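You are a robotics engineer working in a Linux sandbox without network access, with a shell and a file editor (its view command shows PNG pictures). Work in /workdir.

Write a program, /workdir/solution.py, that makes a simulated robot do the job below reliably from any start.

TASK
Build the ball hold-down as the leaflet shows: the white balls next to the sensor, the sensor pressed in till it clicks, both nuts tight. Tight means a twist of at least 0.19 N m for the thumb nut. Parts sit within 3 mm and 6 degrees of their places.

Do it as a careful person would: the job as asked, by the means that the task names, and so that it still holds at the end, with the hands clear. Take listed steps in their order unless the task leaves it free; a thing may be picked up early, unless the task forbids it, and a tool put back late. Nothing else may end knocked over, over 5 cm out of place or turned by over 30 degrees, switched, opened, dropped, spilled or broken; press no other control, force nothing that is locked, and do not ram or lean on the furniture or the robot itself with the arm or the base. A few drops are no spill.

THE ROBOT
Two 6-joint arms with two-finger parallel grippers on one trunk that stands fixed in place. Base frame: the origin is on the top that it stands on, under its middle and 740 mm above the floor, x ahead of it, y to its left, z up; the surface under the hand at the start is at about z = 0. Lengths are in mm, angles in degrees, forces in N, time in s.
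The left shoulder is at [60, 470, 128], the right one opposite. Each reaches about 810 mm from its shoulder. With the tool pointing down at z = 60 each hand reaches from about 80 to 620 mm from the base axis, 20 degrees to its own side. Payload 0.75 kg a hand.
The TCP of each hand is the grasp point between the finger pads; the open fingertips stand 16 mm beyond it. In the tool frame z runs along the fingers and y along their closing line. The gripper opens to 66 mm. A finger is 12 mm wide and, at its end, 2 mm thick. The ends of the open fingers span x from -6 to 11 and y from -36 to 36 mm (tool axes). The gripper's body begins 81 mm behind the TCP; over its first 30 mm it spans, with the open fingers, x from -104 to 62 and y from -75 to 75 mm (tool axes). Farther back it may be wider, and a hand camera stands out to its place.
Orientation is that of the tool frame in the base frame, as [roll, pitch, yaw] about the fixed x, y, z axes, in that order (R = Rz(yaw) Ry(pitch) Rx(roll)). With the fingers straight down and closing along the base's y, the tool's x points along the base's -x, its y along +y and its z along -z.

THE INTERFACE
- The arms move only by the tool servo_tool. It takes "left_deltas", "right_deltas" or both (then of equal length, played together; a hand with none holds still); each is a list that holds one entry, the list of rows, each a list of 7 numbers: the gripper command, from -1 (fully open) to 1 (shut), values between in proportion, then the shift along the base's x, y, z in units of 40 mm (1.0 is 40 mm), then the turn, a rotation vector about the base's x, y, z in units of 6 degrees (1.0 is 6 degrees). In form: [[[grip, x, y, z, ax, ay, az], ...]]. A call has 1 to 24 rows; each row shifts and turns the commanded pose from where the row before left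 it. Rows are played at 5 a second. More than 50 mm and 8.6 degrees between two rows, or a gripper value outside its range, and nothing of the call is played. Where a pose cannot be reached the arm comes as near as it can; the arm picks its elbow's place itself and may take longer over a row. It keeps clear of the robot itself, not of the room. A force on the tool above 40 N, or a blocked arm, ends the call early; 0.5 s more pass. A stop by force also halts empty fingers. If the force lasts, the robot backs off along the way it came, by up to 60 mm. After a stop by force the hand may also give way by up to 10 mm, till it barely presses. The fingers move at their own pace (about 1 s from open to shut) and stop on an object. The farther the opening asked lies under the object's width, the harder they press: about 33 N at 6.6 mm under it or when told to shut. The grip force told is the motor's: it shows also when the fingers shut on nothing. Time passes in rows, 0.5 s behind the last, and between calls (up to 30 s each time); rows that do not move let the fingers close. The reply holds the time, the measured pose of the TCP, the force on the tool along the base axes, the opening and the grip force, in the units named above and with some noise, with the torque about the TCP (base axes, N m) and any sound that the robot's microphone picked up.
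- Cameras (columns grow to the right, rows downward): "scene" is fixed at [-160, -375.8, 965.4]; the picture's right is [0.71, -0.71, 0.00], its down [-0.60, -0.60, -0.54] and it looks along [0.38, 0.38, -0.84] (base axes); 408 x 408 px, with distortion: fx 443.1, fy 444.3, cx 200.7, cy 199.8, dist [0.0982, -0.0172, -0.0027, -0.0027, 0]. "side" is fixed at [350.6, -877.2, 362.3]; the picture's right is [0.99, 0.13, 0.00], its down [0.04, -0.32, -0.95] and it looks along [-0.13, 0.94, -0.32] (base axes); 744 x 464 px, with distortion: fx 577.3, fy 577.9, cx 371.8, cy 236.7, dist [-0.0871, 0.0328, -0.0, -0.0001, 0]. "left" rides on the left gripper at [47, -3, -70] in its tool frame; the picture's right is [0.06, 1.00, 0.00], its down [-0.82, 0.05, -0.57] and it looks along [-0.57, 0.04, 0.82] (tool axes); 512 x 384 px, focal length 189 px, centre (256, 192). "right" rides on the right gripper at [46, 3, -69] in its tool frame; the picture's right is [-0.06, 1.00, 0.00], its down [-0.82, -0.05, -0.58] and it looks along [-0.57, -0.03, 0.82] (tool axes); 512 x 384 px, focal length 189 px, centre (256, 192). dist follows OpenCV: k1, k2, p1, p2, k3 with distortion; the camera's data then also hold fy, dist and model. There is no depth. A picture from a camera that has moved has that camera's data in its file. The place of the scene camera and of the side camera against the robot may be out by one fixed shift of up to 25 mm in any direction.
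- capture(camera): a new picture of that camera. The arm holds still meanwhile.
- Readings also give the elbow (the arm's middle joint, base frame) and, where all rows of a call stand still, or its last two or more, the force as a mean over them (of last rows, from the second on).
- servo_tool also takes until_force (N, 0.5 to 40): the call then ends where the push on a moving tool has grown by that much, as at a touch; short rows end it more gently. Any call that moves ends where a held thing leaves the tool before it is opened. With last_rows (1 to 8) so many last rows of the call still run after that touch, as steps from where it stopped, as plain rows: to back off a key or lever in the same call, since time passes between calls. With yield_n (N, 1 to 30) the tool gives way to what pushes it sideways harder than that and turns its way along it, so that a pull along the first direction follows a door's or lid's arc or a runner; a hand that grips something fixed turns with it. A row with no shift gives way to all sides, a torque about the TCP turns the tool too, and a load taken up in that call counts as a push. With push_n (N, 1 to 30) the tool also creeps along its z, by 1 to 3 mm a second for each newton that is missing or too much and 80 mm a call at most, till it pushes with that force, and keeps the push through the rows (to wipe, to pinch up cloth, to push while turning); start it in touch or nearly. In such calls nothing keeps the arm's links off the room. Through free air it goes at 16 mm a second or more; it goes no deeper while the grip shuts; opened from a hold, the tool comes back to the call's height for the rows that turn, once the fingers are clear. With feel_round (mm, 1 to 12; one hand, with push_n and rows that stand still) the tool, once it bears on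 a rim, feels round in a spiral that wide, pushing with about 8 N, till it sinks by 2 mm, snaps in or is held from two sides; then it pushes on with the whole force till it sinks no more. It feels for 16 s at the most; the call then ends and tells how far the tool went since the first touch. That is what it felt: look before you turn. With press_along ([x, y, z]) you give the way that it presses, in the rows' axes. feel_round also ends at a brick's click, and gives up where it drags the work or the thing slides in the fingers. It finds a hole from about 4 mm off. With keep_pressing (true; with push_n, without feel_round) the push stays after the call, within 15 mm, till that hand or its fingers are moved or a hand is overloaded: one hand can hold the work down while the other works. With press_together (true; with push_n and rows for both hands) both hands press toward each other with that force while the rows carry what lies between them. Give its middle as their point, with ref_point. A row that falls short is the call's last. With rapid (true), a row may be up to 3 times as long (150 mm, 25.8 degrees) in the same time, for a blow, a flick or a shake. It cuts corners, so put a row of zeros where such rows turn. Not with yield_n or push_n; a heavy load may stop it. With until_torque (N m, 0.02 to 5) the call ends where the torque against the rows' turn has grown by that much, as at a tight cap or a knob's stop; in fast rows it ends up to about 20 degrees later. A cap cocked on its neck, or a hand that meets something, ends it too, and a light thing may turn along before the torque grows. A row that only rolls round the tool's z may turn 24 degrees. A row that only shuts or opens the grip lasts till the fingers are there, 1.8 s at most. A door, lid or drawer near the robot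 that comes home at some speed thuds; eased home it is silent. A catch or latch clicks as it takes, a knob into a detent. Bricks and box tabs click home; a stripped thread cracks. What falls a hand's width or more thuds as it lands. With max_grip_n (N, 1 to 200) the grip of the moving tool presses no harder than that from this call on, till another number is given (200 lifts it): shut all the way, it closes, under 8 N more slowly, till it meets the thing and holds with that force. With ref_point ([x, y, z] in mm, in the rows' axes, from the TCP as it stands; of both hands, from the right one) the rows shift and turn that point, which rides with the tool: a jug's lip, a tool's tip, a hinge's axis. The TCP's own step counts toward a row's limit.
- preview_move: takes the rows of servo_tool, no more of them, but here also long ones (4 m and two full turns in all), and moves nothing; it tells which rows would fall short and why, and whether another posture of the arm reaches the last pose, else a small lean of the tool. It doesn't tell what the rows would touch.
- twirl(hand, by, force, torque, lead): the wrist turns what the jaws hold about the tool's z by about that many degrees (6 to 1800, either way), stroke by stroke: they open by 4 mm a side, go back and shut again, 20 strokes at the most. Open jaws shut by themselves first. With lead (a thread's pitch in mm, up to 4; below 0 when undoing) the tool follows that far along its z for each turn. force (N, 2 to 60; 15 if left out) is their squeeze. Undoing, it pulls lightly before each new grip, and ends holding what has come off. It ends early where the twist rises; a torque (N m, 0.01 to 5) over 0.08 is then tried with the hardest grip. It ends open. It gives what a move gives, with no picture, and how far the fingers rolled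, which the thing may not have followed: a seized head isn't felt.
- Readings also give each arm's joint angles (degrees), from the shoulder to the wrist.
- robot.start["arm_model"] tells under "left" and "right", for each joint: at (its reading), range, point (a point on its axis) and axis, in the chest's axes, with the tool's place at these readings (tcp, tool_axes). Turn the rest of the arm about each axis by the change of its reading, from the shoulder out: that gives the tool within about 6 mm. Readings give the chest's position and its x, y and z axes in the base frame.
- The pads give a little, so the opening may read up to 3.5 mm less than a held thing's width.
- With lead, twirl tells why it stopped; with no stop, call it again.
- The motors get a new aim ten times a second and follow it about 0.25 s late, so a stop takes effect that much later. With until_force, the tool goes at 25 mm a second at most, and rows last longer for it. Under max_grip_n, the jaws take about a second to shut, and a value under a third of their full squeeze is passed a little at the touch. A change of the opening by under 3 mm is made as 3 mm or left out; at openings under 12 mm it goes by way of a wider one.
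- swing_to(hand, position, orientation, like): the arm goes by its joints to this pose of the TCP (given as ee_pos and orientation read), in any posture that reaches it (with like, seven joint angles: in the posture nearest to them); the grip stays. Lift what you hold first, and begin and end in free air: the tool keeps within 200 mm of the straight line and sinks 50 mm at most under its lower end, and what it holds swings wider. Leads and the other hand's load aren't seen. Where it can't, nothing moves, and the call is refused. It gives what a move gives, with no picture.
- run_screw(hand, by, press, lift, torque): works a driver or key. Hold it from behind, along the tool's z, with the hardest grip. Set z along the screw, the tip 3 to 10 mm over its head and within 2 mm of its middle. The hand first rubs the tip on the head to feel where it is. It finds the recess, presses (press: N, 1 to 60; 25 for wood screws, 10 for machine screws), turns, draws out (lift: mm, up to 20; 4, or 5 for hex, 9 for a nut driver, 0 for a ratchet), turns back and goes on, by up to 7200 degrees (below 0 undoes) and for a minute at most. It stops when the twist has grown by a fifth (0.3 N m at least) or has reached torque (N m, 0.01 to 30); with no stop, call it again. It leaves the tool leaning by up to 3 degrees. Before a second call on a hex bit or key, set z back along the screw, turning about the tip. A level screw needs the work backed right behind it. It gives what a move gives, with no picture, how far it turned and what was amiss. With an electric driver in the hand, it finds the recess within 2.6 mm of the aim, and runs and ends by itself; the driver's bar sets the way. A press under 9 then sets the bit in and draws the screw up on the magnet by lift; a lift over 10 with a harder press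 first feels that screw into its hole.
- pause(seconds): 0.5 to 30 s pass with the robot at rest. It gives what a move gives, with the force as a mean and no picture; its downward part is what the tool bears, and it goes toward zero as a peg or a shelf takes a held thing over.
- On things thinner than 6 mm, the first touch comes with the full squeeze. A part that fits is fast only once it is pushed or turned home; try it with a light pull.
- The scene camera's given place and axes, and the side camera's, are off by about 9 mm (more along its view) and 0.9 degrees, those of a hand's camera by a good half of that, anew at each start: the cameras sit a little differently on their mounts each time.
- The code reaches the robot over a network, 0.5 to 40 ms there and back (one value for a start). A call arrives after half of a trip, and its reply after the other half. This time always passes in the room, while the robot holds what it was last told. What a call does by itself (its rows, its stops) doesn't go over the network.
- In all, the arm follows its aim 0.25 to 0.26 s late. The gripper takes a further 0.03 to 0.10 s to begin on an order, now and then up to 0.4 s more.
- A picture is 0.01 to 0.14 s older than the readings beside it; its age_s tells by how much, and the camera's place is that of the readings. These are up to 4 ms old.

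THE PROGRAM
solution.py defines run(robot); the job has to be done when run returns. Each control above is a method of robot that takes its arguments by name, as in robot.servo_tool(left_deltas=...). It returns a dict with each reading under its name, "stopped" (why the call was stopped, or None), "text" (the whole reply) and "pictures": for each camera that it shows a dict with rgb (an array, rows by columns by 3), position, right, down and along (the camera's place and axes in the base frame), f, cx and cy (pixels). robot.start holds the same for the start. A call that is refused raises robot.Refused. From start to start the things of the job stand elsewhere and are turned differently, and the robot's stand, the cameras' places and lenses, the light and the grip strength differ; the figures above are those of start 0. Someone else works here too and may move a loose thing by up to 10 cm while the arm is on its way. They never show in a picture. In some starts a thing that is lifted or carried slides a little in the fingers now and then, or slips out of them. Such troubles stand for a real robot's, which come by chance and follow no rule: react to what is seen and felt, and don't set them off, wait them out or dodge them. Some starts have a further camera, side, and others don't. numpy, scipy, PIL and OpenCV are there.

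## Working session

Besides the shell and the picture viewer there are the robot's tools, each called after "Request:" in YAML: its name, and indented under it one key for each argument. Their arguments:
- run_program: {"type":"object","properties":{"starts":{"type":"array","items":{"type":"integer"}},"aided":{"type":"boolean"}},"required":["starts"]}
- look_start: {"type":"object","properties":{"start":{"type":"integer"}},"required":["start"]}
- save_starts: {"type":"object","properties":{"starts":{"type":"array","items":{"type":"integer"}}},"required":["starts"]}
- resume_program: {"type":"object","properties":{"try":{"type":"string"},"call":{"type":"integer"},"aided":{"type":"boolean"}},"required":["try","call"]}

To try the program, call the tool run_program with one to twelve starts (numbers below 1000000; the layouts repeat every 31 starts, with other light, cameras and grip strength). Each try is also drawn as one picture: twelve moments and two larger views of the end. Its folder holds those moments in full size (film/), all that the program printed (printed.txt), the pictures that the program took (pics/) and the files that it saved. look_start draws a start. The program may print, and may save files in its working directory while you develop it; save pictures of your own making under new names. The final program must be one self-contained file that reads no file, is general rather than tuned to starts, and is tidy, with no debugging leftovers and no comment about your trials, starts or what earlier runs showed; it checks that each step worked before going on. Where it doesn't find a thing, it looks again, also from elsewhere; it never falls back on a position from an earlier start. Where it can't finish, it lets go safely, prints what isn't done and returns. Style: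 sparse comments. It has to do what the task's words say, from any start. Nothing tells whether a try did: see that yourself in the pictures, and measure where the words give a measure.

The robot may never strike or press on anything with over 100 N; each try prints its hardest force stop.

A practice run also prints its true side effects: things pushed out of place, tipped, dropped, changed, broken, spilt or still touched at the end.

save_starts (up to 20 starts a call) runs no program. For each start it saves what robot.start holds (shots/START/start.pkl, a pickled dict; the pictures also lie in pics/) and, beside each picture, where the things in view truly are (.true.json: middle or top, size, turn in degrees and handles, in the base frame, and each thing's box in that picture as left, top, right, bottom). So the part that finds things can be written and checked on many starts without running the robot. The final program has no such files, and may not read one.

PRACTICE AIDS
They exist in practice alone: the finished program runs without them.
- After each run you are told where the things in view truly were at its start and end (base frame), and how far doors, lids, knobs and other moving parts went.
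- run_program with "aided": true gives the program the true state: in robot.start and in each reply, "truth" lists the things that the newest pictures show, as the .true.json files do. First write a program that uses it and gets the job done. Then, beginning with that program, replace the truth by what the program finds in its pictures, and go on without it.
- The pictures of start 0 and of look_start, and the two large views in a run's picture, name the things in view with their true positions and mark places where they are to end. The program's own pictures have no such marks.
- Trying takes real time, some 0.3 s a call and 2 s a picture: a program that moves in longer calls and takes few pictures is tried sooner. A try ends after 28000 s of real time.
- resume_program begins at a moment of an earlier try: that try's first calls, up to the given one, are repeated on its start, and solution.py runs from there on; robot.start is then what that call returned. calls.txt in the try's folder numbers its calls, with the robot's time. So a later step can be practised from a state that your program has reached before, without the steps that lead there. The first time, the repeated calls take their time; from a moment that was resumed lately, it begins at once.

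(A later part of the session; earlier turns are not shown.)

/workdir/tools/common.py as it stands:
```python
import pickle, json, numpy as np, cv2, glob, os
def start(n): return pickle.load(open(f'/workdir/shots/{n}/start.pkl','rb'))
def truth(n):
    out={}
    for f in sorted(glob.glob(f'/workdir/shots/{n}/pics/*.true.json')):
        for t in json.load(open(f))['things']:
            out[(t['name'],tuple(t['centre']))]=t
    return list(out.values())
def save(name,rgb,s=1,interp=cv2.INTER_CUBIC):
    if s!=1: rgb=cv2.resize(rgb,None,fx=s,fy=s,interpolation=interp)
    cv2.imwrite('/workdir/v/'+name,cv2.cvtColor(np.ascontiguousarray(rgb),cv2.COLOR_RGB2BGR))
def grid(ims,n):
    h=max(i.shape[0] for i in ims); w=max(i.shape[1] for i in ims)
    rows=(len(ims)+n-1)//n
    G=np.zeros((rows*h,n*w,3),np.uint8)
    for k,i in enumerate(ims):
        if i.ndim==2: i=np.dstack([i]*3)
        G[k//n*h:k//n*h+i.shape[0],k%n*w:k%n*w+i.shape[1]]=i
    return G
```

```bash
cd /workdir/tools; python3 - <<'EOF'
from common import *
np.set_printoptions(suppress=True,linewidth=220,precision=2)
img=np.full((4*200,6*260,3),255,np.uint8)
for i,s in enumerate((6,21)):
    L=pickle.load(open(f'/workdir/runs/007_start{s}/log.pkl','rb'))
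    for hi,h in enumerate(('left','right')):
        for post in(0,1):
            E=[e for e in L if e['h']==h and e['post']==post]
            S=[e for e in E if e['tag'] in('sweep',)]
            d=np.degrees([e['d'] for e in S]); q=np.degrees([e['q'] for e in S]); e_=q-d
            mid=(e_[9:16].mean(0)+e_[-7:].mean(0))/2
            tau=np.array([e['J'].T@(e['F']*[.001,.001,.001,1,1,1]) for e in S])
            print(s,h,post,'delta',abs(e_[9:16].mean(0)-e_[-7:].mean(0))/2,'jit',(e_[9:16].std(0)+e_[-7:].std(0))/2,'tau',abs(tau[9:16].mean(0)-tau[-7:].mean(0))/2)
            for j in range(6):
                pts=np.c_[j*260+130+d[:,j]*60,(i*2+hi)*200+100-(q[:,j]-mid[j])*60].astype(np.int32); cv2.polylines(img,[pts],False,(255,0,0) if post else(0,0,255))
            for t in 'ABC':
                a=np.degrees([e['q'] for e in E if e['tag']==t]); P=np.radians(a-mid)@E[0]['J'][:3].T
                print('     ',t,a.mean(0)-mid,a.std(0),P.mean(0),P.std(0))
save('a.png',img)
EOF
```

```text
6 left 0 delta [0.39 0.76 0.32 0.13 0.02 0.3 ] jit [0.05 0.11 0.22 0.08 0.2  0.11] tau [0.12 0.3  1.05 0.09 0.93 0.04]
      A [ 0.17 -0.2  -0.1  -0.11  0.19 -0.05] [0.04 0.13 0.21 0.04 0.27 0.08] [-0.67 -1.1   2.44] [0.92 0.58 1.48]
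      B [ 0.03  0.25 -0.53 -0.11  0.15 -0.03] [0.04 0.13 0.16 0.08 0.3  0.1 ] [ 1.23 -0.37  0.43] [0.49 0.67 1.86]
      C [-0.11  0.34 -1.1  -0.05  0.58 -0.02] [0.03 0.18 0.23 0.05 0.15 0.11] [2.05 0.53 2.58] [0.86 0.39 1.  ]
6 left 1 delta [0.31 0.46 0.68 0.2  0.29 0.26] jit [0.07 0.09 0.09 0.13 0.08 0.12] tau [0.13 0.12 0.73 0.12 0.38 0.02]
      A [ 0.13 -0.04  0.12  0.05 -0.02 -0.04] [0.1  0.08 0.03 0.06 0.04 0.16] [-0.98 -0.14 -0.35] [0.56 0.32 0.38]
      B [-0.1   0.05  0.08 -0.17  0.06 -0.14] [0.07 0.05 0.12 0.09 0.1  0.12] [ 0.14  1.21 -0.61] [0.66 0.45 0.55]
      C [-0.26  0.02  0.1  -0.13  0.05 -0.36] [0.04 0.14 0.15 0.01 0.17 0.1 ] [ 0.57  1.72 -0.57] [0.36 0.46 0.73]
6 right 0 delta [0.31 0.87 0.41 0.16 0.16 0.1 ] jit [0.05 0.19 0.33 0.12 0.3  0.06] tau [0.   0.29 0.96 0.03 0.84 0.02]
      A [ 0.14 -0.25 -0.19 -0.06  0.18  0.08] [0.05 0.17 0.17 0.05 0.32 0.13] [-0.27  1.05  3.39] [0.9  0.45 1.95]
      B [ 0.01  0.16 -0.73  0.02  0.29 -0.13] [0.05 0.13 0.41 0.09 0.37 0.07] [1.35 0.62 2.29] [0.76 0.68 1.44]
      C [-0.11  0.29 -0.5  -0.07  0.04  0.07] [0.07 0.17 0.13 0.11 0.11 0.08] [ 1.89 -0.71 -0.09] [0.62 0.45 2.16]
6 right 1 delta [0.47 0.49 0.51 0.04 0.2  0.42] jit [0.08 0.12 0.09 0.1  0.08 0.12] tau [0.03 0.06 0.62 0.07 0.34 0.04]
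      A [ 0.07  0.16 -0.02 -0.02 -0.13  0.  ] [0.07 0.08 0.08 0.11 0.05 0.09] [ 0.12  0.5  -0.7 ] [0.56 0.46 0.31]
      B [ 0.04  0.03  0.08 -0.11 -0.07 -0.06] [0.13 0.06 0.09 0.13 0.06 0.19] [-0.09 -0.26 -0.53] [0.36 0.45 0.23]
      C [ 0.08  0.07 -0.01 -0.17  0.08  0.2 ] [0.12 0.11 0.12 0.08 0.1  0.16] [-0.09 -0.3  -0.29] [0.58 0.44 0.33]
21 left 0 delta [0.36 0.83 0.29 0.13 0.14 0.35] jit [0.07 0.23 0.35 0.13 0.3  0.06] tau [0.14 0.02 0.51 0.08 0.52 0.03]
      A [ 0.18  0.07 -0.24  0.05  0.25 -0.09] [0.05 0.27 0.22 0.05 0.2  0.1 ] [-0.68 -1.78  0.64] [0.98 0.35 2.96]
      B [ 0.03  0.48 -1.13 -0.01  0.43 -0.16] [0.06 0.21 0.61 0.06 0.38 0.05] [ 2.1  -1.04  1.31] [0.73 0.94 1.83]
      C [-0.03  0.7  -1.25  0.07  0.55 -0.13] [0.11 0.46 0.4  0.08 0.12 0.1 ] [ 2.12 -0.75 -0.11] [1.13 0.92 2.36]
21 left 1 delta [0.3  0.5  0.51 0.03 0.01 0.26] jit [0.1  0.1  0.14 0.13 0.17 0.09] tau [0.11 0.15 0.74 0.1  0.37 0.02]
      A [-0.05 -0.06  0.21 -0.05 -0.1   0.02] [0.08 0.07 0.08 0.07 0.11 0.08] [-0.37  0.86 -0.65] [0.45 0.72 0.34]
      B [-0.    0.08  0.12 -0.11 -0.01  0.03] [0.14 0.1  0.1  0.06 0.14 0.13] [-0.28  0.75 -0.93] [0.75 0.45 0.56]
      C [-0.04  0.09  0.07 -0.14 -0.09  0.03] [0.1  0.22 0.18 0.08 0.13 0.18] [ 0.32  0.56 -0.75] [0.63 0.61 0.67]
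21 right 0 delta [0.29 0.83 0.41 0.12 0.07 0.14] jit [0.07 0.2  0.28 0.13 0.2  0.1 ] tau [0.09 0.29 1.05 0.05 0.93 0.01]
      A [ 0.11 -0.08  0.   -0.07 -0.13  0.02] [0.06 0.35 0.47 0.07 0.3  0.13] [0.16 0.87 0.78] [1.19 0.38 1.83]
      B [-0.11  0.3  -0.64 -0.04  0.27 -0.03] [0.05 0.19 0.31 0.04 0.42 0.12] [ 1.54 -0.69  0.52] [0.43 0.56 3.24]
      C [-0.11  0.61 -0.79  0.04  0.4  -0.13] [0.05 0.16 0.44 0.07 0.41 0.16] [ 1.44 -0.48 -1.69] [0.34 0.33 0.93]
21 right 1 delta [0.27 0.48 0.61 0.14 0.12 0.22] jit [0.09 0.13 0.1  0.13 0.1  0.12] tau [0.03 0.09 0.71 0.05 0.4  0.02]
      A [-0.2  -0.01  0.15  0.01 -0.01 -0.28] [0.1  0.1  0.16 0.04 0.12 0.11] [ 0.06 -1.25 -0.64] [0.45 0.81 0.4 ]
      B [-0.02 -0.    0.2  -0.13 -0.13 -0.01] [0.08 0.1  0.06 0.01 0.17 0.08] [-0.21 -0.86 -0.89] [0.61 0.34 0.31]
      C [ 0.05  0.01  0.01 -0.26  0.02  0.01] [0.16 0.18 0.25 0.05 0.17 0.08] [ 0.26 -0.52 -0.13] [1.1  0.51 1.15]
```

View /workdir/v/a.png

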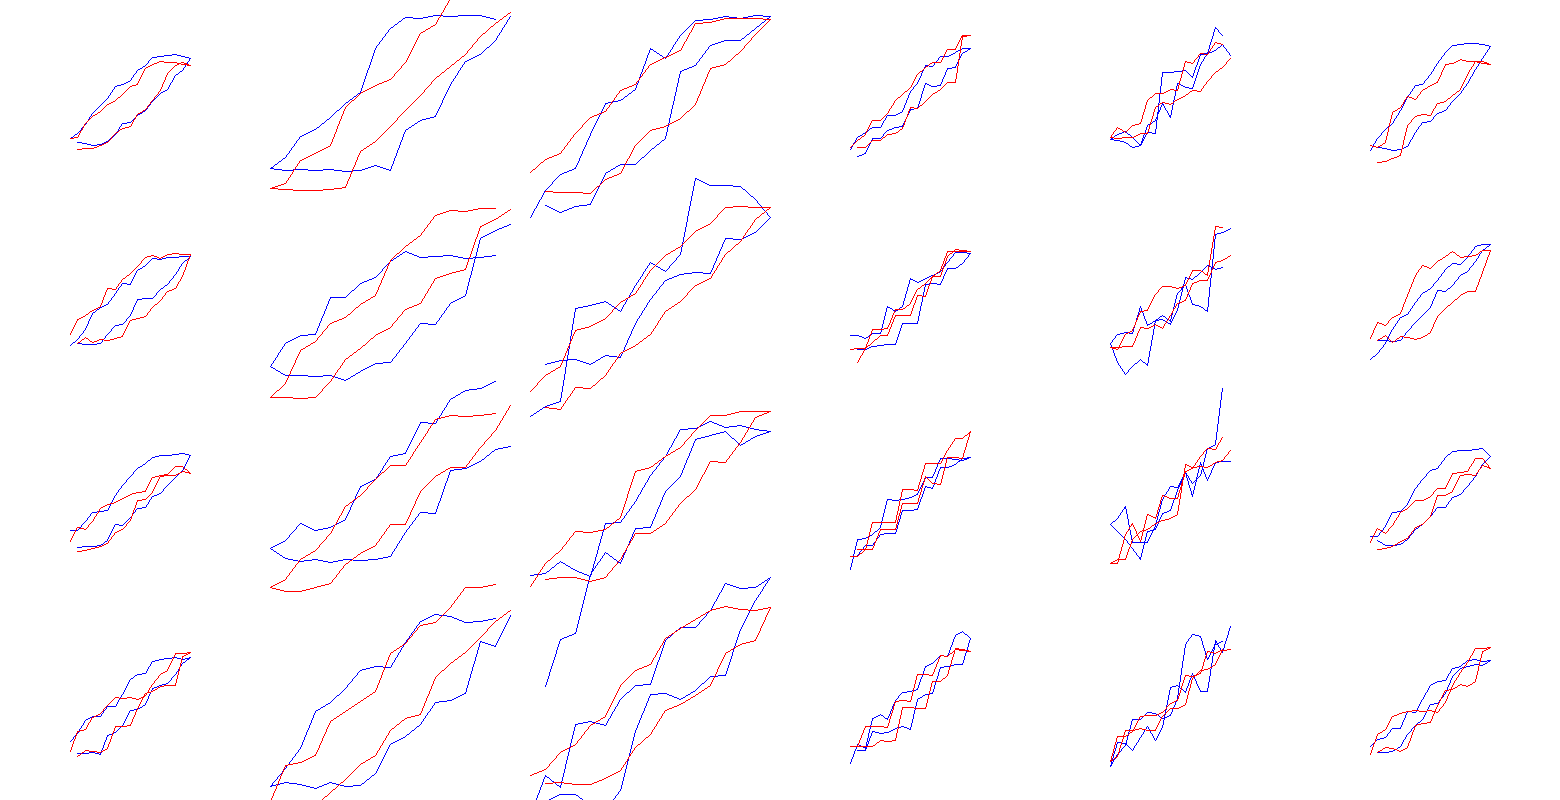

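```bash
cd /workdir; ls; cat tools/explib.py tools/kin.py
```

```text
pics
runs
shots
solution.py
start0
tools
v
import numpy as np, time, pickle
from scipy.spatial.transform import Rotation as Rot
DOWN=Rot.from_euler('xyz',[180,0,180],degrees=True)
def ori(yaw=0,tilt=0,side=0):
    return Rot.from_euler('z',yaw,degrees=True)*Rot.from_euler('x',side,degrees=True)*Rot.from_euler('y',-tilt,degrees=True)*DOWN
class X:
    def __init__(s,robot):
        s.r=robot; s.last=robot.start; s.log=[]; s.n=0
        s.cmd={h:s.pose(h) for h in('left','right')}; s.g={'left':-1,'right':-1}
    def pose(s,h):
        return np.array(s.last[h+'_ee_pos']), Rot.from_euler('xyz',s.last[h+'_orientation'],degrees=True)
    def rec(s,kind,r,**k):
        s.n+=1
        if 'clock' in r: s.last=r
        e=dict(n=s.n,kind=kind,r={a:b for a,b in s.last.items() if a!='pictures'},cmd={h:(c[0].copy(),c[1].as_matrix()) for h,c in s.cmd.items()},**k)
        if r.get('pictures'): e['pictures']=r['pictures']
        s.log.append(e)
    def path(s,h,poses,g=None,**k):
        if g is not None: s.g[h]=g
        rows=[]; p0,R0=s.cmd[h]
        for p,R in poses:
            rows.append([float(s.g[h]),*map(float,(np.array(p)-p0)/40),*map(float,np.degrees((R*R0.inv()).as_rotvec())/6)]); p0,R0=np.array(p,float),R
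        r=s.r.servo_tool(**{h+'_deltas':[rows]},**k); s.cmd[h]=(p0,R0)
        s.rec('move',r,h=h); return r
    def move(s,h,p,R,g=None,step=25,quiet=False,**k):
        p0,R0=s.cmd[h]; d=np.array(p)-p0; w=(R*R0.inv()).as_rotvec()
        n=int(max(1,np.ceil(np.linalg.norm(d)/step),np.ceil(np.degrees(np.linalg.norm(w))/8)))
        ps=[(p0+d*i/n,Rot.from_rotvec(w*i/n)*R0) for i in range(1,n+1)]
        for i in range(0,n,24): r=s.path(h,ps[i:i+24],g,**k)
        if not quiet: print(s.n,h,np.round(p,1),'->',r[h+'_ee_pos'],r[h+'_orientation'],r[h+'_wrist_force'],r[h+'_gripper_width'],r['clock'],r['stopped'],s.extra(r))
        return r
    def extra(s,r): return [l for l in r['text'].split('\n') if not l.startswith(('left','right','chest','clock'))]
    def cap(s,c,tag=''):
        r=s.r.capture(camera=c); s.rec('cap',r,h=c,tag=tag); return r['pictures'][c]
    def look(s,h,target,dist,yaw=0,tilt=0,side=0,tag=''):
        R=ori(yaw,tilt,side); cam=np.array([47,0,-70.]); ray=np.array([-0.3,0,0.954])
        p=np.array(target)-R.apply(cam+dist*ray)
        s.move(h,p,R); return s.cap(h,tag)
    def save(s): pickle.dump(s.log,open('log.pkl','wb'))
import numpy as np
from scipy.spatial.transform import Rotation as Rot
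J6=[0,1,3,4,5,6]
def rotv(w): return Rot.from_rotvec(w).as_matrix()
class Kin:
    def __init__(s,m,chest):
        s.q0=np.radians(np.array(m['at'])[J6]); s.pt=np.array(m['point'])[J6]+chest; s.ax=np.array(m['axis'])[J6]; s.ax/=np.linalg.norm(s.ax,axis=1)[:,None]
        s.p=np.array(m['tcp'])+chest; s.R=Rot.from_matrix(np.array(m['tool_axes']).T).as_matrix(); s.lim=np.radians(np.array(m['range'])[J6])
    def fk(s,q,full=False):
        R=np.eye(3); t=np.zeros(3); A=[];P=[]
        for j in range(6):
            A.append(R@s.ax[j]); P.append(R@s.pt[j]+t); r=rotv(s.ax[j]*(q[j]-s.q0[j]))
            t=t+R@(s.pt[j]-r@s.pt[j]); R=R@r
        p=R@s.p+t
        if full: return p,R@s.R,np.array(A),np.array(P)
        return p,R@s.R
    def jac(s,q):
        p,R,A,P=s.fk(q,True); return p,R,np.r_[np.cross(A,p-P).T,A.T]
    def ik(s,p,R,q):
        q=np.array(q,float)
        for _ in range(40):
            p0,R0,J=s.jac(q); e=np.r_[p-p0,200*Rot.from_matrix(R@R0.T).as_rotvec()]; J[3:]*=200
            if np.linalg.norm(e)<1e-3: break
            d=np.linalg.solve(J.T@J+1*np.eye(6),J.T@e); q+=d/max(1,abs(d).max()/.3)
        return q
```

```bash
cd /workdir; cat tools/vis.py tools/common.py; cat tools/an7.py; ls shots/0 shots/0/pics; cat shots/0/pics/*scene*.true.json | head -80
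```

```text
import numpy as np, cv2
from scipy.spatial.transform import Rotation as Rot
from scipy.optimize import least_squares
from scipy.ndimage import map_coordinates
ZP=28.
def rotv(w): return cv2.Rodrigues(np.asarray(w,float))[0]
def rotz(a): return rotv([0,0,a])
def logr(R): return Rot.from_matrix(R).as_rotvec()
class View:
    def __init__(s,p,C=None,R=None):
        s.rgb=p['rgb']; s.gray=cv2.cvtColor(s.rgb,cv2.COLOR_RGB2GRAY).astype(np.float32); s.f=p['f']; s.c=np.array([p['cx']-.5,p['cy']-.5])
        s.C=np.array(p['position'],float) if C is None else C
        s.R=Rot.from_matrix(np.array([p['right'],p['down'],p['along']]).T).as_matrix() if R is None else R
    def project(s,X,C=None,R=None):
        q=(np.asarray(X)-(s.C if C is None else C))@(s.R if R is None else R); return s.c+s.f*q[...,:2]/np.maximum(q[...,2:],1e-3)
    def ray(s,uv):
        uv=np.asarray(uv,float); return np.concatenate([(uv-s.c)/s.f,np.ones(uv.shape[:-1]+(1,))],-1)@s.R.T
    def ground(s,uv,z):
        d=s.ray(uv); return s.C+d*((z-s.C[2])/d[...,2:])
    def grid(s,c,z,half,step,yaw=0):
        xs=np.arange(-half[0],half[0]+1e-6,step); ys=np.arange(-half[1],half[1]+1e-6,step)
        X=np.stack(np.broadcast_arrays(xs[None],ys[:,None],0.),-1)@rotz(yaw).T+[c[0],c[1],z]
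        return X,s.project(X).astype(np.float32)
HOLES=np.array([[i*54.,j*54.,0] for i in(-1,0,1) for j in(-.5,.5)])
def plate_model():
    P=[];N=[]
    a=np.arange(0,2*np.pi,np.pi/16); n=np.c_[np.cos(a),np.sin(a),0*a]
    for h in HOLES: P.append(h+16.1*n); N.append(-n)
    for s in(-1,1):
        t=np.linspace(-100,100,50); P.append(np.c_[t,0*t+s*53,0*t]); N.append(np.tile([0,s,0],(50,1)))
        t=np.linspace(-47,47,24); t=t[abs(t)>12]; P.append(np.c_[0*t+s*106,t,0*t]); N.append(np.tile([s,0,0],(len(t),1)))
    return np.vstack(P),np.vstack(N).astype(float)
PM=plate_model()
def edges(v,C,R,P,N,w):
    uv=v.project(P,C,R); T=np.cross(N,[0,0,1.]); t=v.project(P+.1*T,C,R)-uv; n=np.c_[t[:,1],-t[:,0]]; n/=np.linalg.norm(n,axis=1)[:,None]+1e-9
    n*=np.sign((n*(v.project(P+.1*N,C,R)-uv)).sum(1))[:,None]
    s=np.arange(-w-1,w+1.01,.25); S=(uv[:,None]+s[None,:,None]*n[:,None]).astype(np.float32)
    val=map_coordinates(v.gray,[S[...,1],S[...,0]],order=3,mode='nearest')
    d=val[:,:-4]-val[:,4:]; s=s[2:-2]; lvl=np.percentile(val[:,0],70)
    d=np.where(val[:,:-4]>.7*lvl,d,0)
    k=d.argmax(1); i=np.arange(len(k)); ok=(k>0)&(k<len(s)-1)&(d[i,k]>8)&(uv>3).all(1)&(uv<[508,380]).all(1); k=np.clip(k,1,len(s)-2)
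    a,b,c=d[i,k-1],d[i,k],d[i,k+1]; off=s[k]+.25*np.clip(.5*(a-c)/(a-2*b+c-1e-9),-1,1)
    return uv+off[:,None]*n,n,ok
def upd(C,R,x): return C+x[:3],R@rotv(x[3:6])
def refine(v,C,R):
    P,N=PM
    for w in(5,3,2,1.5):
        q,n,ok=edges(v,C,R,P,N,w)
        if ok.sum()<60: return None
        s=least_squares(lambda x:((v.project(P[ok],*upd(C,R,x))-q[ok])*n[ok]).sum(1)+.15,np.zeros(6),loss='cauchy',f_scale=.3,x_scale=[1,1,1,.005,.005,.005])
        C,R=upd(C,R,s.x)
    return C,R,(abs(s.fun)<.4).sum(),s.jac.T@s.jac
def find_plate(v,c,yaw):
    X,uv=v.grid(c,ZP,(170,170),1); g=cv2.remap(v.gray,uv[...,0],uv[...,1],cv2.INTER_LINEAR)
    best=None
    top=np.percentile(g,90)
    for th in(.6,.75):
        n,lab,st,cen=cv2.connectedComponentsWithStats((g<th*top).astype(np.uint8),connectivity=4)
        H=np.array([X[0,0]+[*cen[i],0] for i in range(1,n) if 300<st[i,4]<1200 and st[i,2]<44 and st[i,3]<44])
        if len(H)<4: continue
        for a in range(len(H)):
            for k in range(6):
                for dy in(-.08,0,.08):
                    M=(HOLES-HOLES[k])@rotz(yaw+dy).T+H[a]; D=np.linalg.norm(H[:,None]-M[None],axis=2); m=D.min(1)<16
                    sc=m.sum()-D.min(1)[m].mean()/50-np.linalg.norm(M.mean(0)[:2]-c[:2])/200
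                    if m.sum()>=4 and (best is None or sc>best[0]): best=(sc,H[m],D.argmin(1)[m],M.mean(0))
    if best is None: return None
    _,H,k,c=best; uv=v.project(H); C=rotz(-yaw)@(v.C-c); R=rotz(-yaw)@v.R
    x=least_squares(lambda x:np.r_[(v.project(HOLES[k],*upd(C,R,x))-uv).ravel(),x[3:]*5],np.zeros(6)).x
    return refine(v,*upd(C,R,x))
import pickle, json, numpy as np, cv2, glob, os
def start(n): return pickle.load(open(f'/workdir/shots/{n}/start.pkl','rb'))
def truth(n):
    out={}
    for f in sorted(glob.glob(f'/workdir/shots/{n}/pics/*.true.json')):
        for t in json.load(open(f))['things']:
            out[(t['name'],tuple(t['centre']))]=t
    return list(out.values())
def save(name,rgb,s=1,interp=cv2.INTER_CUBIC):
    if s!=1: rgb=cv2.resize(rgb,None,fx=s,fy=s,interpolation=interp)
    cv2.imwrite('/workdir/v/'+name,cv2.cvtColor(np.ascontiguousarray(rgb),cv2.COLOR_RGB2BGR))
def grid(ims,n):
    h=max(i.shape[0] for i in ims); w=max(i.shape[1] for i in ims)
    rows=(len(ims)+n-1)//n
    G=np.zeros((rows*h,n*w,3),np.uint8)
    for k,i in enumerate(ims):
        if i.ndim==2: i=np.dstack([i]*3)
        G[k//n*h:k//n*h+i.shape[0],k%n*w:k%n*w+i.shape[1]]=i
    return G
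from common import *; from kin import *; from vis import *
np.set_printoptions(suppress=True,linewidth=220,precision=2)
OUT=pickle.load(open('/workdir/v/obs006.pkl','rb'))
def grav(K,q):
    p,R,A,P=K.fk(q,True); W=P[4]
    pts=[((P[1]+P[2])/2,.8,2),((P[2]+W)/2,.7,3),(W+R[:,2]*80,.9,6)]
    t=np.zeros(6)
    for x,m,n in pts:
        for j in range(n): t[j]+=A[j]@np.cross((x-P[j])/1000,[0,0,-9.81*m])
    return t
runs=[]
for s,D in OUT.items():
  L=pickle.load(open(f'/workdir/runs/006_start{s}/log.pkl','rb'))
  for h in('left','right'):
    K=D['K'][h]; O=[o for o in D['obs'] if o['h']==h]
    Mp=np.array([47.3,-2.83 if h=='left' else 2.83,-70.]); MR=Rot.from_matrix([o['Rm'].T@o['Rn'] for o in O]).mean().as_matrix()
    b=np.mean([o['Cn']-o['p']-o['Rm']@Mp for o in O],0); O=O[:12:4]+O[16:]
    for o in O:
        R=o['Rn']@MR.T; o['qq']=K.ik(o['Cn']-b-R@Mp,R,o['q']); o['g']=grav(K,o['qq'])
        o['L']=np.linalg.cholesky(np.linalg.inv(np.linalg.inv(o['H'])*.25**2+np.diag([.1]*3+[.0005]*3)**2))
    G=np.array([View(e['pictures'][h]).gray for e in L[1:] if e['kind']=='cap' and e['h']==h and e['tag']=='wide'])
    runs.append(dict(s=s,h=h,K=K,O=O,Mp=Mp,MR=MR,D=D,G=np.median(G,0)))
def model(r,x,g,o):
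    p,R=r['K'].fk(o['qq']+np.radians(x[:6]+g*o['g'])); return p+R@(r['Mp']+x[6:9]),R@r['MR']@rotv(np.radians(x[9:12]))
def res1(r,x,g,zp,O):
    D=r['D']; Rw=rotz(D['yaw']+x[14]/57.3); cw=np.r_[D['c'][:2]+x[12:14],zp]; out=[]
    for o in O:
        C,R=model(r,x,g,o); out.append(o['L'].T@np.r_[Rw.T@(C-cw)-o['C'],logr(o['R'].T@Rw.T@R)])
    return np.r_[np.concatenate(out),x/np.r_[[2]*6,[5]*3,[.4]*3,.5,.5,.4]]
def res(z): return np.r_[np.concatenate([res1(r,z[7+15*i:22+15*i],z[:6],26+z[6],r['O']) for i,r in enumerate(runs)]),z[:6],z[6]/2]
S=np.zeros((len(res(np.zeros(127))),127),bool); S[:,:7]=1; k=0
for i,r in enumerate(runs): n=6*len(r['O'])+15; S[k:k+n,7+15*i:22+15*i]=1; k+=n
sol=least_squares(res,np.zeros(127),jac_sparsity=S,x_scale='jac'); z=sol.x; print(z[:7],np.sqrt(np.mean(sol.fun**2)))
ims=[]
for i,r in enumerate(runs):
    x=z[7+15*i:22+15*i]; r['x']=x; print(r['s'],r['h'],x)
    C=r['Mp']+x[6:9]; R=r['MR']@rotv(np.radians(x[9:12]))
    P=np.array([[a,b*33,16] for a in(-6,6) for b in(-1,1)],float); q=(P-C)@R; uv=[255.5,191.5]+189.1*q[:,:2]/q[:,2:]
    im=cv2.resize(np.clip(r['G'][135:205,160:360]*2,0,255).astype(np.uint8),None,fx=4,fy=4,interpolation=cv2.INTER_CUBIC); im=np.dstack([im]*3)
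    for u in uv: cv2.circle(im,(int((u[0]-160+.5)*4),int((u[1]-135+.5)*4)),2,(255,0,0),-1)
    ims.append(im)
pickle.dump((runs,z),open('/workdir/v/cal006.pkl','wb'))
save('a.png',grid(ims,2))
shots/0:
pics
start.pkl

shots/0/pics:
000_left.json
000_left.png
000_left.true.json
000_right.json
000_right.png
000_right.true.json
000_scene.json
000_scene.png
000_scene.true.json
000_side.json
000_side.png
000_side.true.json
{"time_s": 0.0, "things": [{"name": "ball carrier", "centre": [332.0, 40.0, 31.0], "size": [251.0, 106.0, 61.0], "yaw": -90.0, "tilt": 0, "foot_top_z": [0.0, 61.0], "box": [176, 143, 263, 218]}, {"name": "ball cup", "centre": [237.0, 53.0, 11.0], "size": [40.0, 40.0, 22.0], "yaw": -2.0, "tilt": 0, "foot_top_z": [0.0, 22.0], "box": [185, 193, 202, 209]}, {"name": "ball cup", "centre": [425.0, 87.0, 11.0], "size": [40.0, 40.0, 22.0], "yaw": -97.0, "tilt": 0, "foot_top_z": [0.0, 22.0], "box": [227, 145, 241, 160]}, {"name": "ball cup", "centre": [131.0, 79.0, 11.0], "size": [40.0, 40.0, 22.0], "yaw": -92.0, "tilt": 0, "foot_top_z": [0.0, 22.0], "box": [147, 212, 164, 228]}, {"name": "ball cup", "centre": [95.0, 288.0, 11.0], "size": [40.0, 40.0, 22.0], "yaw": -65.0, "tilt": 0, "foot_top_z": [0.0, 22.0], "box": [84, 172, 100, 188]}, {"name": "ball cup", "centre": [395.0, 256.0, 11.0], "size": [40.0, 40.0, 22.0], "yaw": 5.0, "tilt": 0, "foot_top_z": [0.0, 22.0], "box": [176, 119, 190, 133]}, {"name": "ball cup", "centre": [189.0, 254.0, 11.0], "size": [40.0, 40.0, 22.0], "yaw": -124.0, "tilt": 0, "foot_top_z": [0.0, 22.0], "box": [120, 159, 136, 175]}, {"name": "steel ball", "centre": [266.0, -180.0, 25.0], "size": [25.0, 25.0, 25.0], "yaw": -56.0, "tilt": 0, "foot_top_z": [12.0, 37.0], "box": [265, 245, 276, 256]}, {"name": "steel ball", "centre": [140.0, -167.0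, 13.0], "size": [25.0, 25.0, 25.0], "yaw": -153.0, "tilt": 0, "foot_top_z": [0.0, 25.0], "box": [225, 279, 236, 290]}, {"name": "steel ball", "centre": [300.0, -245.0, 22.0], "size": [25.0, 25.0, 25.0], "yaw": -84.0, "tilt": 0, "foot_top_z": [9.0, 34.0], "box": [296, 254, 307, 266]}, {"name": "steel ball", "centre": [178.0, -213.0, 13.0], "size": [25.0, 25.0, 25.0], "yaw": 92.0, "tilt": 0, "foot_top_z": [0.0, 25.0], "box": [251, 281, 262, 292]}, {"name": "nylon ball", "centre": [265.0, -134.0, 25.0], "size": [25.0, 25.0, 25.0], "yaw": -29.0, "tilt": 0, "foot_top_z": [12.0, 37.0], "box": [251, 233, 261, 243]}, {"name": "nylon ball", "centre": [251.0, -251.0, 22.0], "size": [25.0, 25.0, 25.0], "yaw": -84.0, "tilt": 0, "foot_top_z": [9.0, 34.0], "box": [285, 270, 295, 281]}, {"name": "ball cover", "centre": [373.0, 412.0, 14.0], "size": [212.0, 84.0, 27.0], "yaw": -35.0, "tilt": 0, "foot_top_z": [0.0, 27.0], "box": [105, 89, 179, 119]}, {"name": "thumb nut", "centre": [397.0, -177.0, 7.0], "size": [26.0, 26.0, 14.0], "yaw": -144.0, "tilt": 0, "foot_top_z": [0.0, 14.0], "box": [298, 214, 308, 225]}, {"name": "thumb nut", "centre": [401.0, -284.0, 7.0], "size": [26.0, 26.0, 14.0], "yaw": 128.0, "tilt": 0, "foot_top_z": [0.0, 14.0], "box": [334, 240, 346, 252]}]}
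```

View /workdir/start0/pics/000_scene.png

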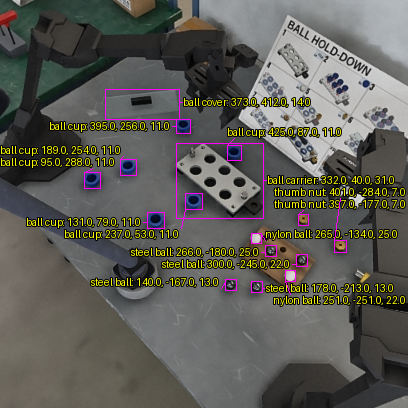

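```bash
cd /workdir/tools; cat > t.py <<'E'
from common import *
L=pickle.load(open('/workdir/runs/005_start0/log.pkl','rb'))
ims=[]
for e in L:
    if e['kind']=='cap' and e['n'] in (50,58,35,44,66,74,82,89,96):
        ims.append(e['pictures'][e['h']]['rgb']); print(e['n'],e['h'],e['tag'],e['r'][e['h']+'_ee_pos'],e['r'][e['h']+'_orientation'])
print([ (e['n'],e['tag']) for e in L if e['kind']=='cap'])
save('a.png',grid(ims,3))
E
python t.py; cat e4.py | head -40
```

```text
35 left  [371.3, 421.0, 151.5] [-179.5, -4.8, 148.5]
50 left  [396.8, 265.1, 71.4] [-179.6, 6.0, 154.0]
58 left  [189.5, 258.0, 74.4] [-179.7, 6.5, 124.2]
66 right  [385.1, -376.1, 72.0] [179.6, 0.6, -179.9]
74 right  [348.1, -387.8, 74.2] [179.2, 35.7, -160.2]
82 right  [411.2, -277.3, 55.2] [179.4, 0.4, -150.0]
89 right  [258.8, -213.9, 140.8] [179.3, 0.1, -130.0]
96 right  [145.2, -158.7, 72.7] [179.4, 0.4, -110.1]
[(3, ''), (5, ''), (7, ''), (9, ''), (11, ''), (13, ''), (15, ''), (17, ''), (19, ''), (21, ''), (24, ''), (28, ''), (32, ''), (35, ''), (38, ''), (42, ''), (46, ''), (50, ''), (54, ''), (58, ''), (61, ''), (66, ''), (70, ''), (74, ''), (78, ''), (82, ''), (86, ''), (89, ''), (92, ''), (96, ''), (100, ''), (104, ''), (107, ''), (109, ''), (111, ''), (113, ''), (115, ''), (117, ''), (120, ''), (122, ''), (124, '')]
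def run(robot):
    x=X(robot); rng=np.random.default_rng(1); H=('left','right')
    K={h:Kin(robot.start['arm_model'][h],np.array(robot.start['chest position'])) for h in H}
    out=[]
    def qm(h):
        r=x.last; return K[h].ik(np.array(r[h+'_ee_pos']),Rot.from_euler('xyz',r[h+'_orientation'],degrees=True).as_matrix(),np.radians(np.array(r[h+'_joint angles'])[J6]))
    def play(ds,tag):
        kw={}
        for h in H:
            rows=[]; p0,R0=x.cmd[h]
            for d in ds:
                p,R=K[h].fk(q0[h]+d); R=Rot.from_matrix(R)
                rows.append([-1.,*map(float,(p-p0)/40),*map(float,np.degrees((R*R0.inv()).as_rotvec())/6)]); p0,R0=p,R
            x.cmd[h]=(p0,R0); kw[h+'_deltas']=[rows]
        x.last=r=robot.servo_tool(**kw)
        for h in H: out.append(dict(h=h,tag=tag,post=post,d=ds[-1],q=qm(h)-q0[h],J=K[h].jac(q0[h])[2],F=np.r_[r[h+'_wrist_force'],r[h+'_ft_torque']],t=r['clock']))
    try:
        for post,P in enumerate(([300,10,120],[260,280,90])):
            q0={}
            for h,sg in(('right',-1),('left',1)):
                p=np.array([P[0],P[1]*sg,P[2]],float)
                if post==0: p=np.array([60,470*sg,0])+[550*np.cos(.85),-550*np.sin(.85)*sg,0]+[0,0,100]; p=np.array([60+550*np.cos(.6),sg*(470-550*np.sin(.6)),90]) if False else np.array([60+545*np.cos(.35),sg*(470-545*np.sin(.35)),110])
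                x.move(h,p,ori(-70*sg if post==0 else -40*sg),quiet=True); q0[h]=K[h].ik(p,x.cmd[h][1].as_matrix(),qm(h))
            u=np.radians([.5,-1,1,.5,-.5,.5])
            play([-2*u,-2*u],'init')
            for a in list(np.arange(-1.75,2.01,.25))+list(np.arange(1.75,-2.01,-.25)): play([a*u],'sweep')
            D=np.radians([.4,-1,1,.35,-.45,.45])
            pats={'A':[1.6,-1.4,1.2,-1,.8,-.6,.4,0],'B':[2.2,-2.1,2,-1.9,1.8,-1.7,1.6,-1.5,1.4,-1.3,1.2,-1.1,1,-.9,.8,-.7,0],'C':[a for a in(1.6,-1.45,1.3,-1.15,1,-.85,.7,-.55) for _ in(0,1)]+[0]}
            for name,pat in pats.items():
                for k in range(5):
                    d=np.radians(rng.choice([-2.5,2.5],6))
                    play([d*.5,d,d,d*.5,d*0]+[a*D for a in pat],name)
    finally: pickle.dump(out,open('log.pkl','wb'))
```

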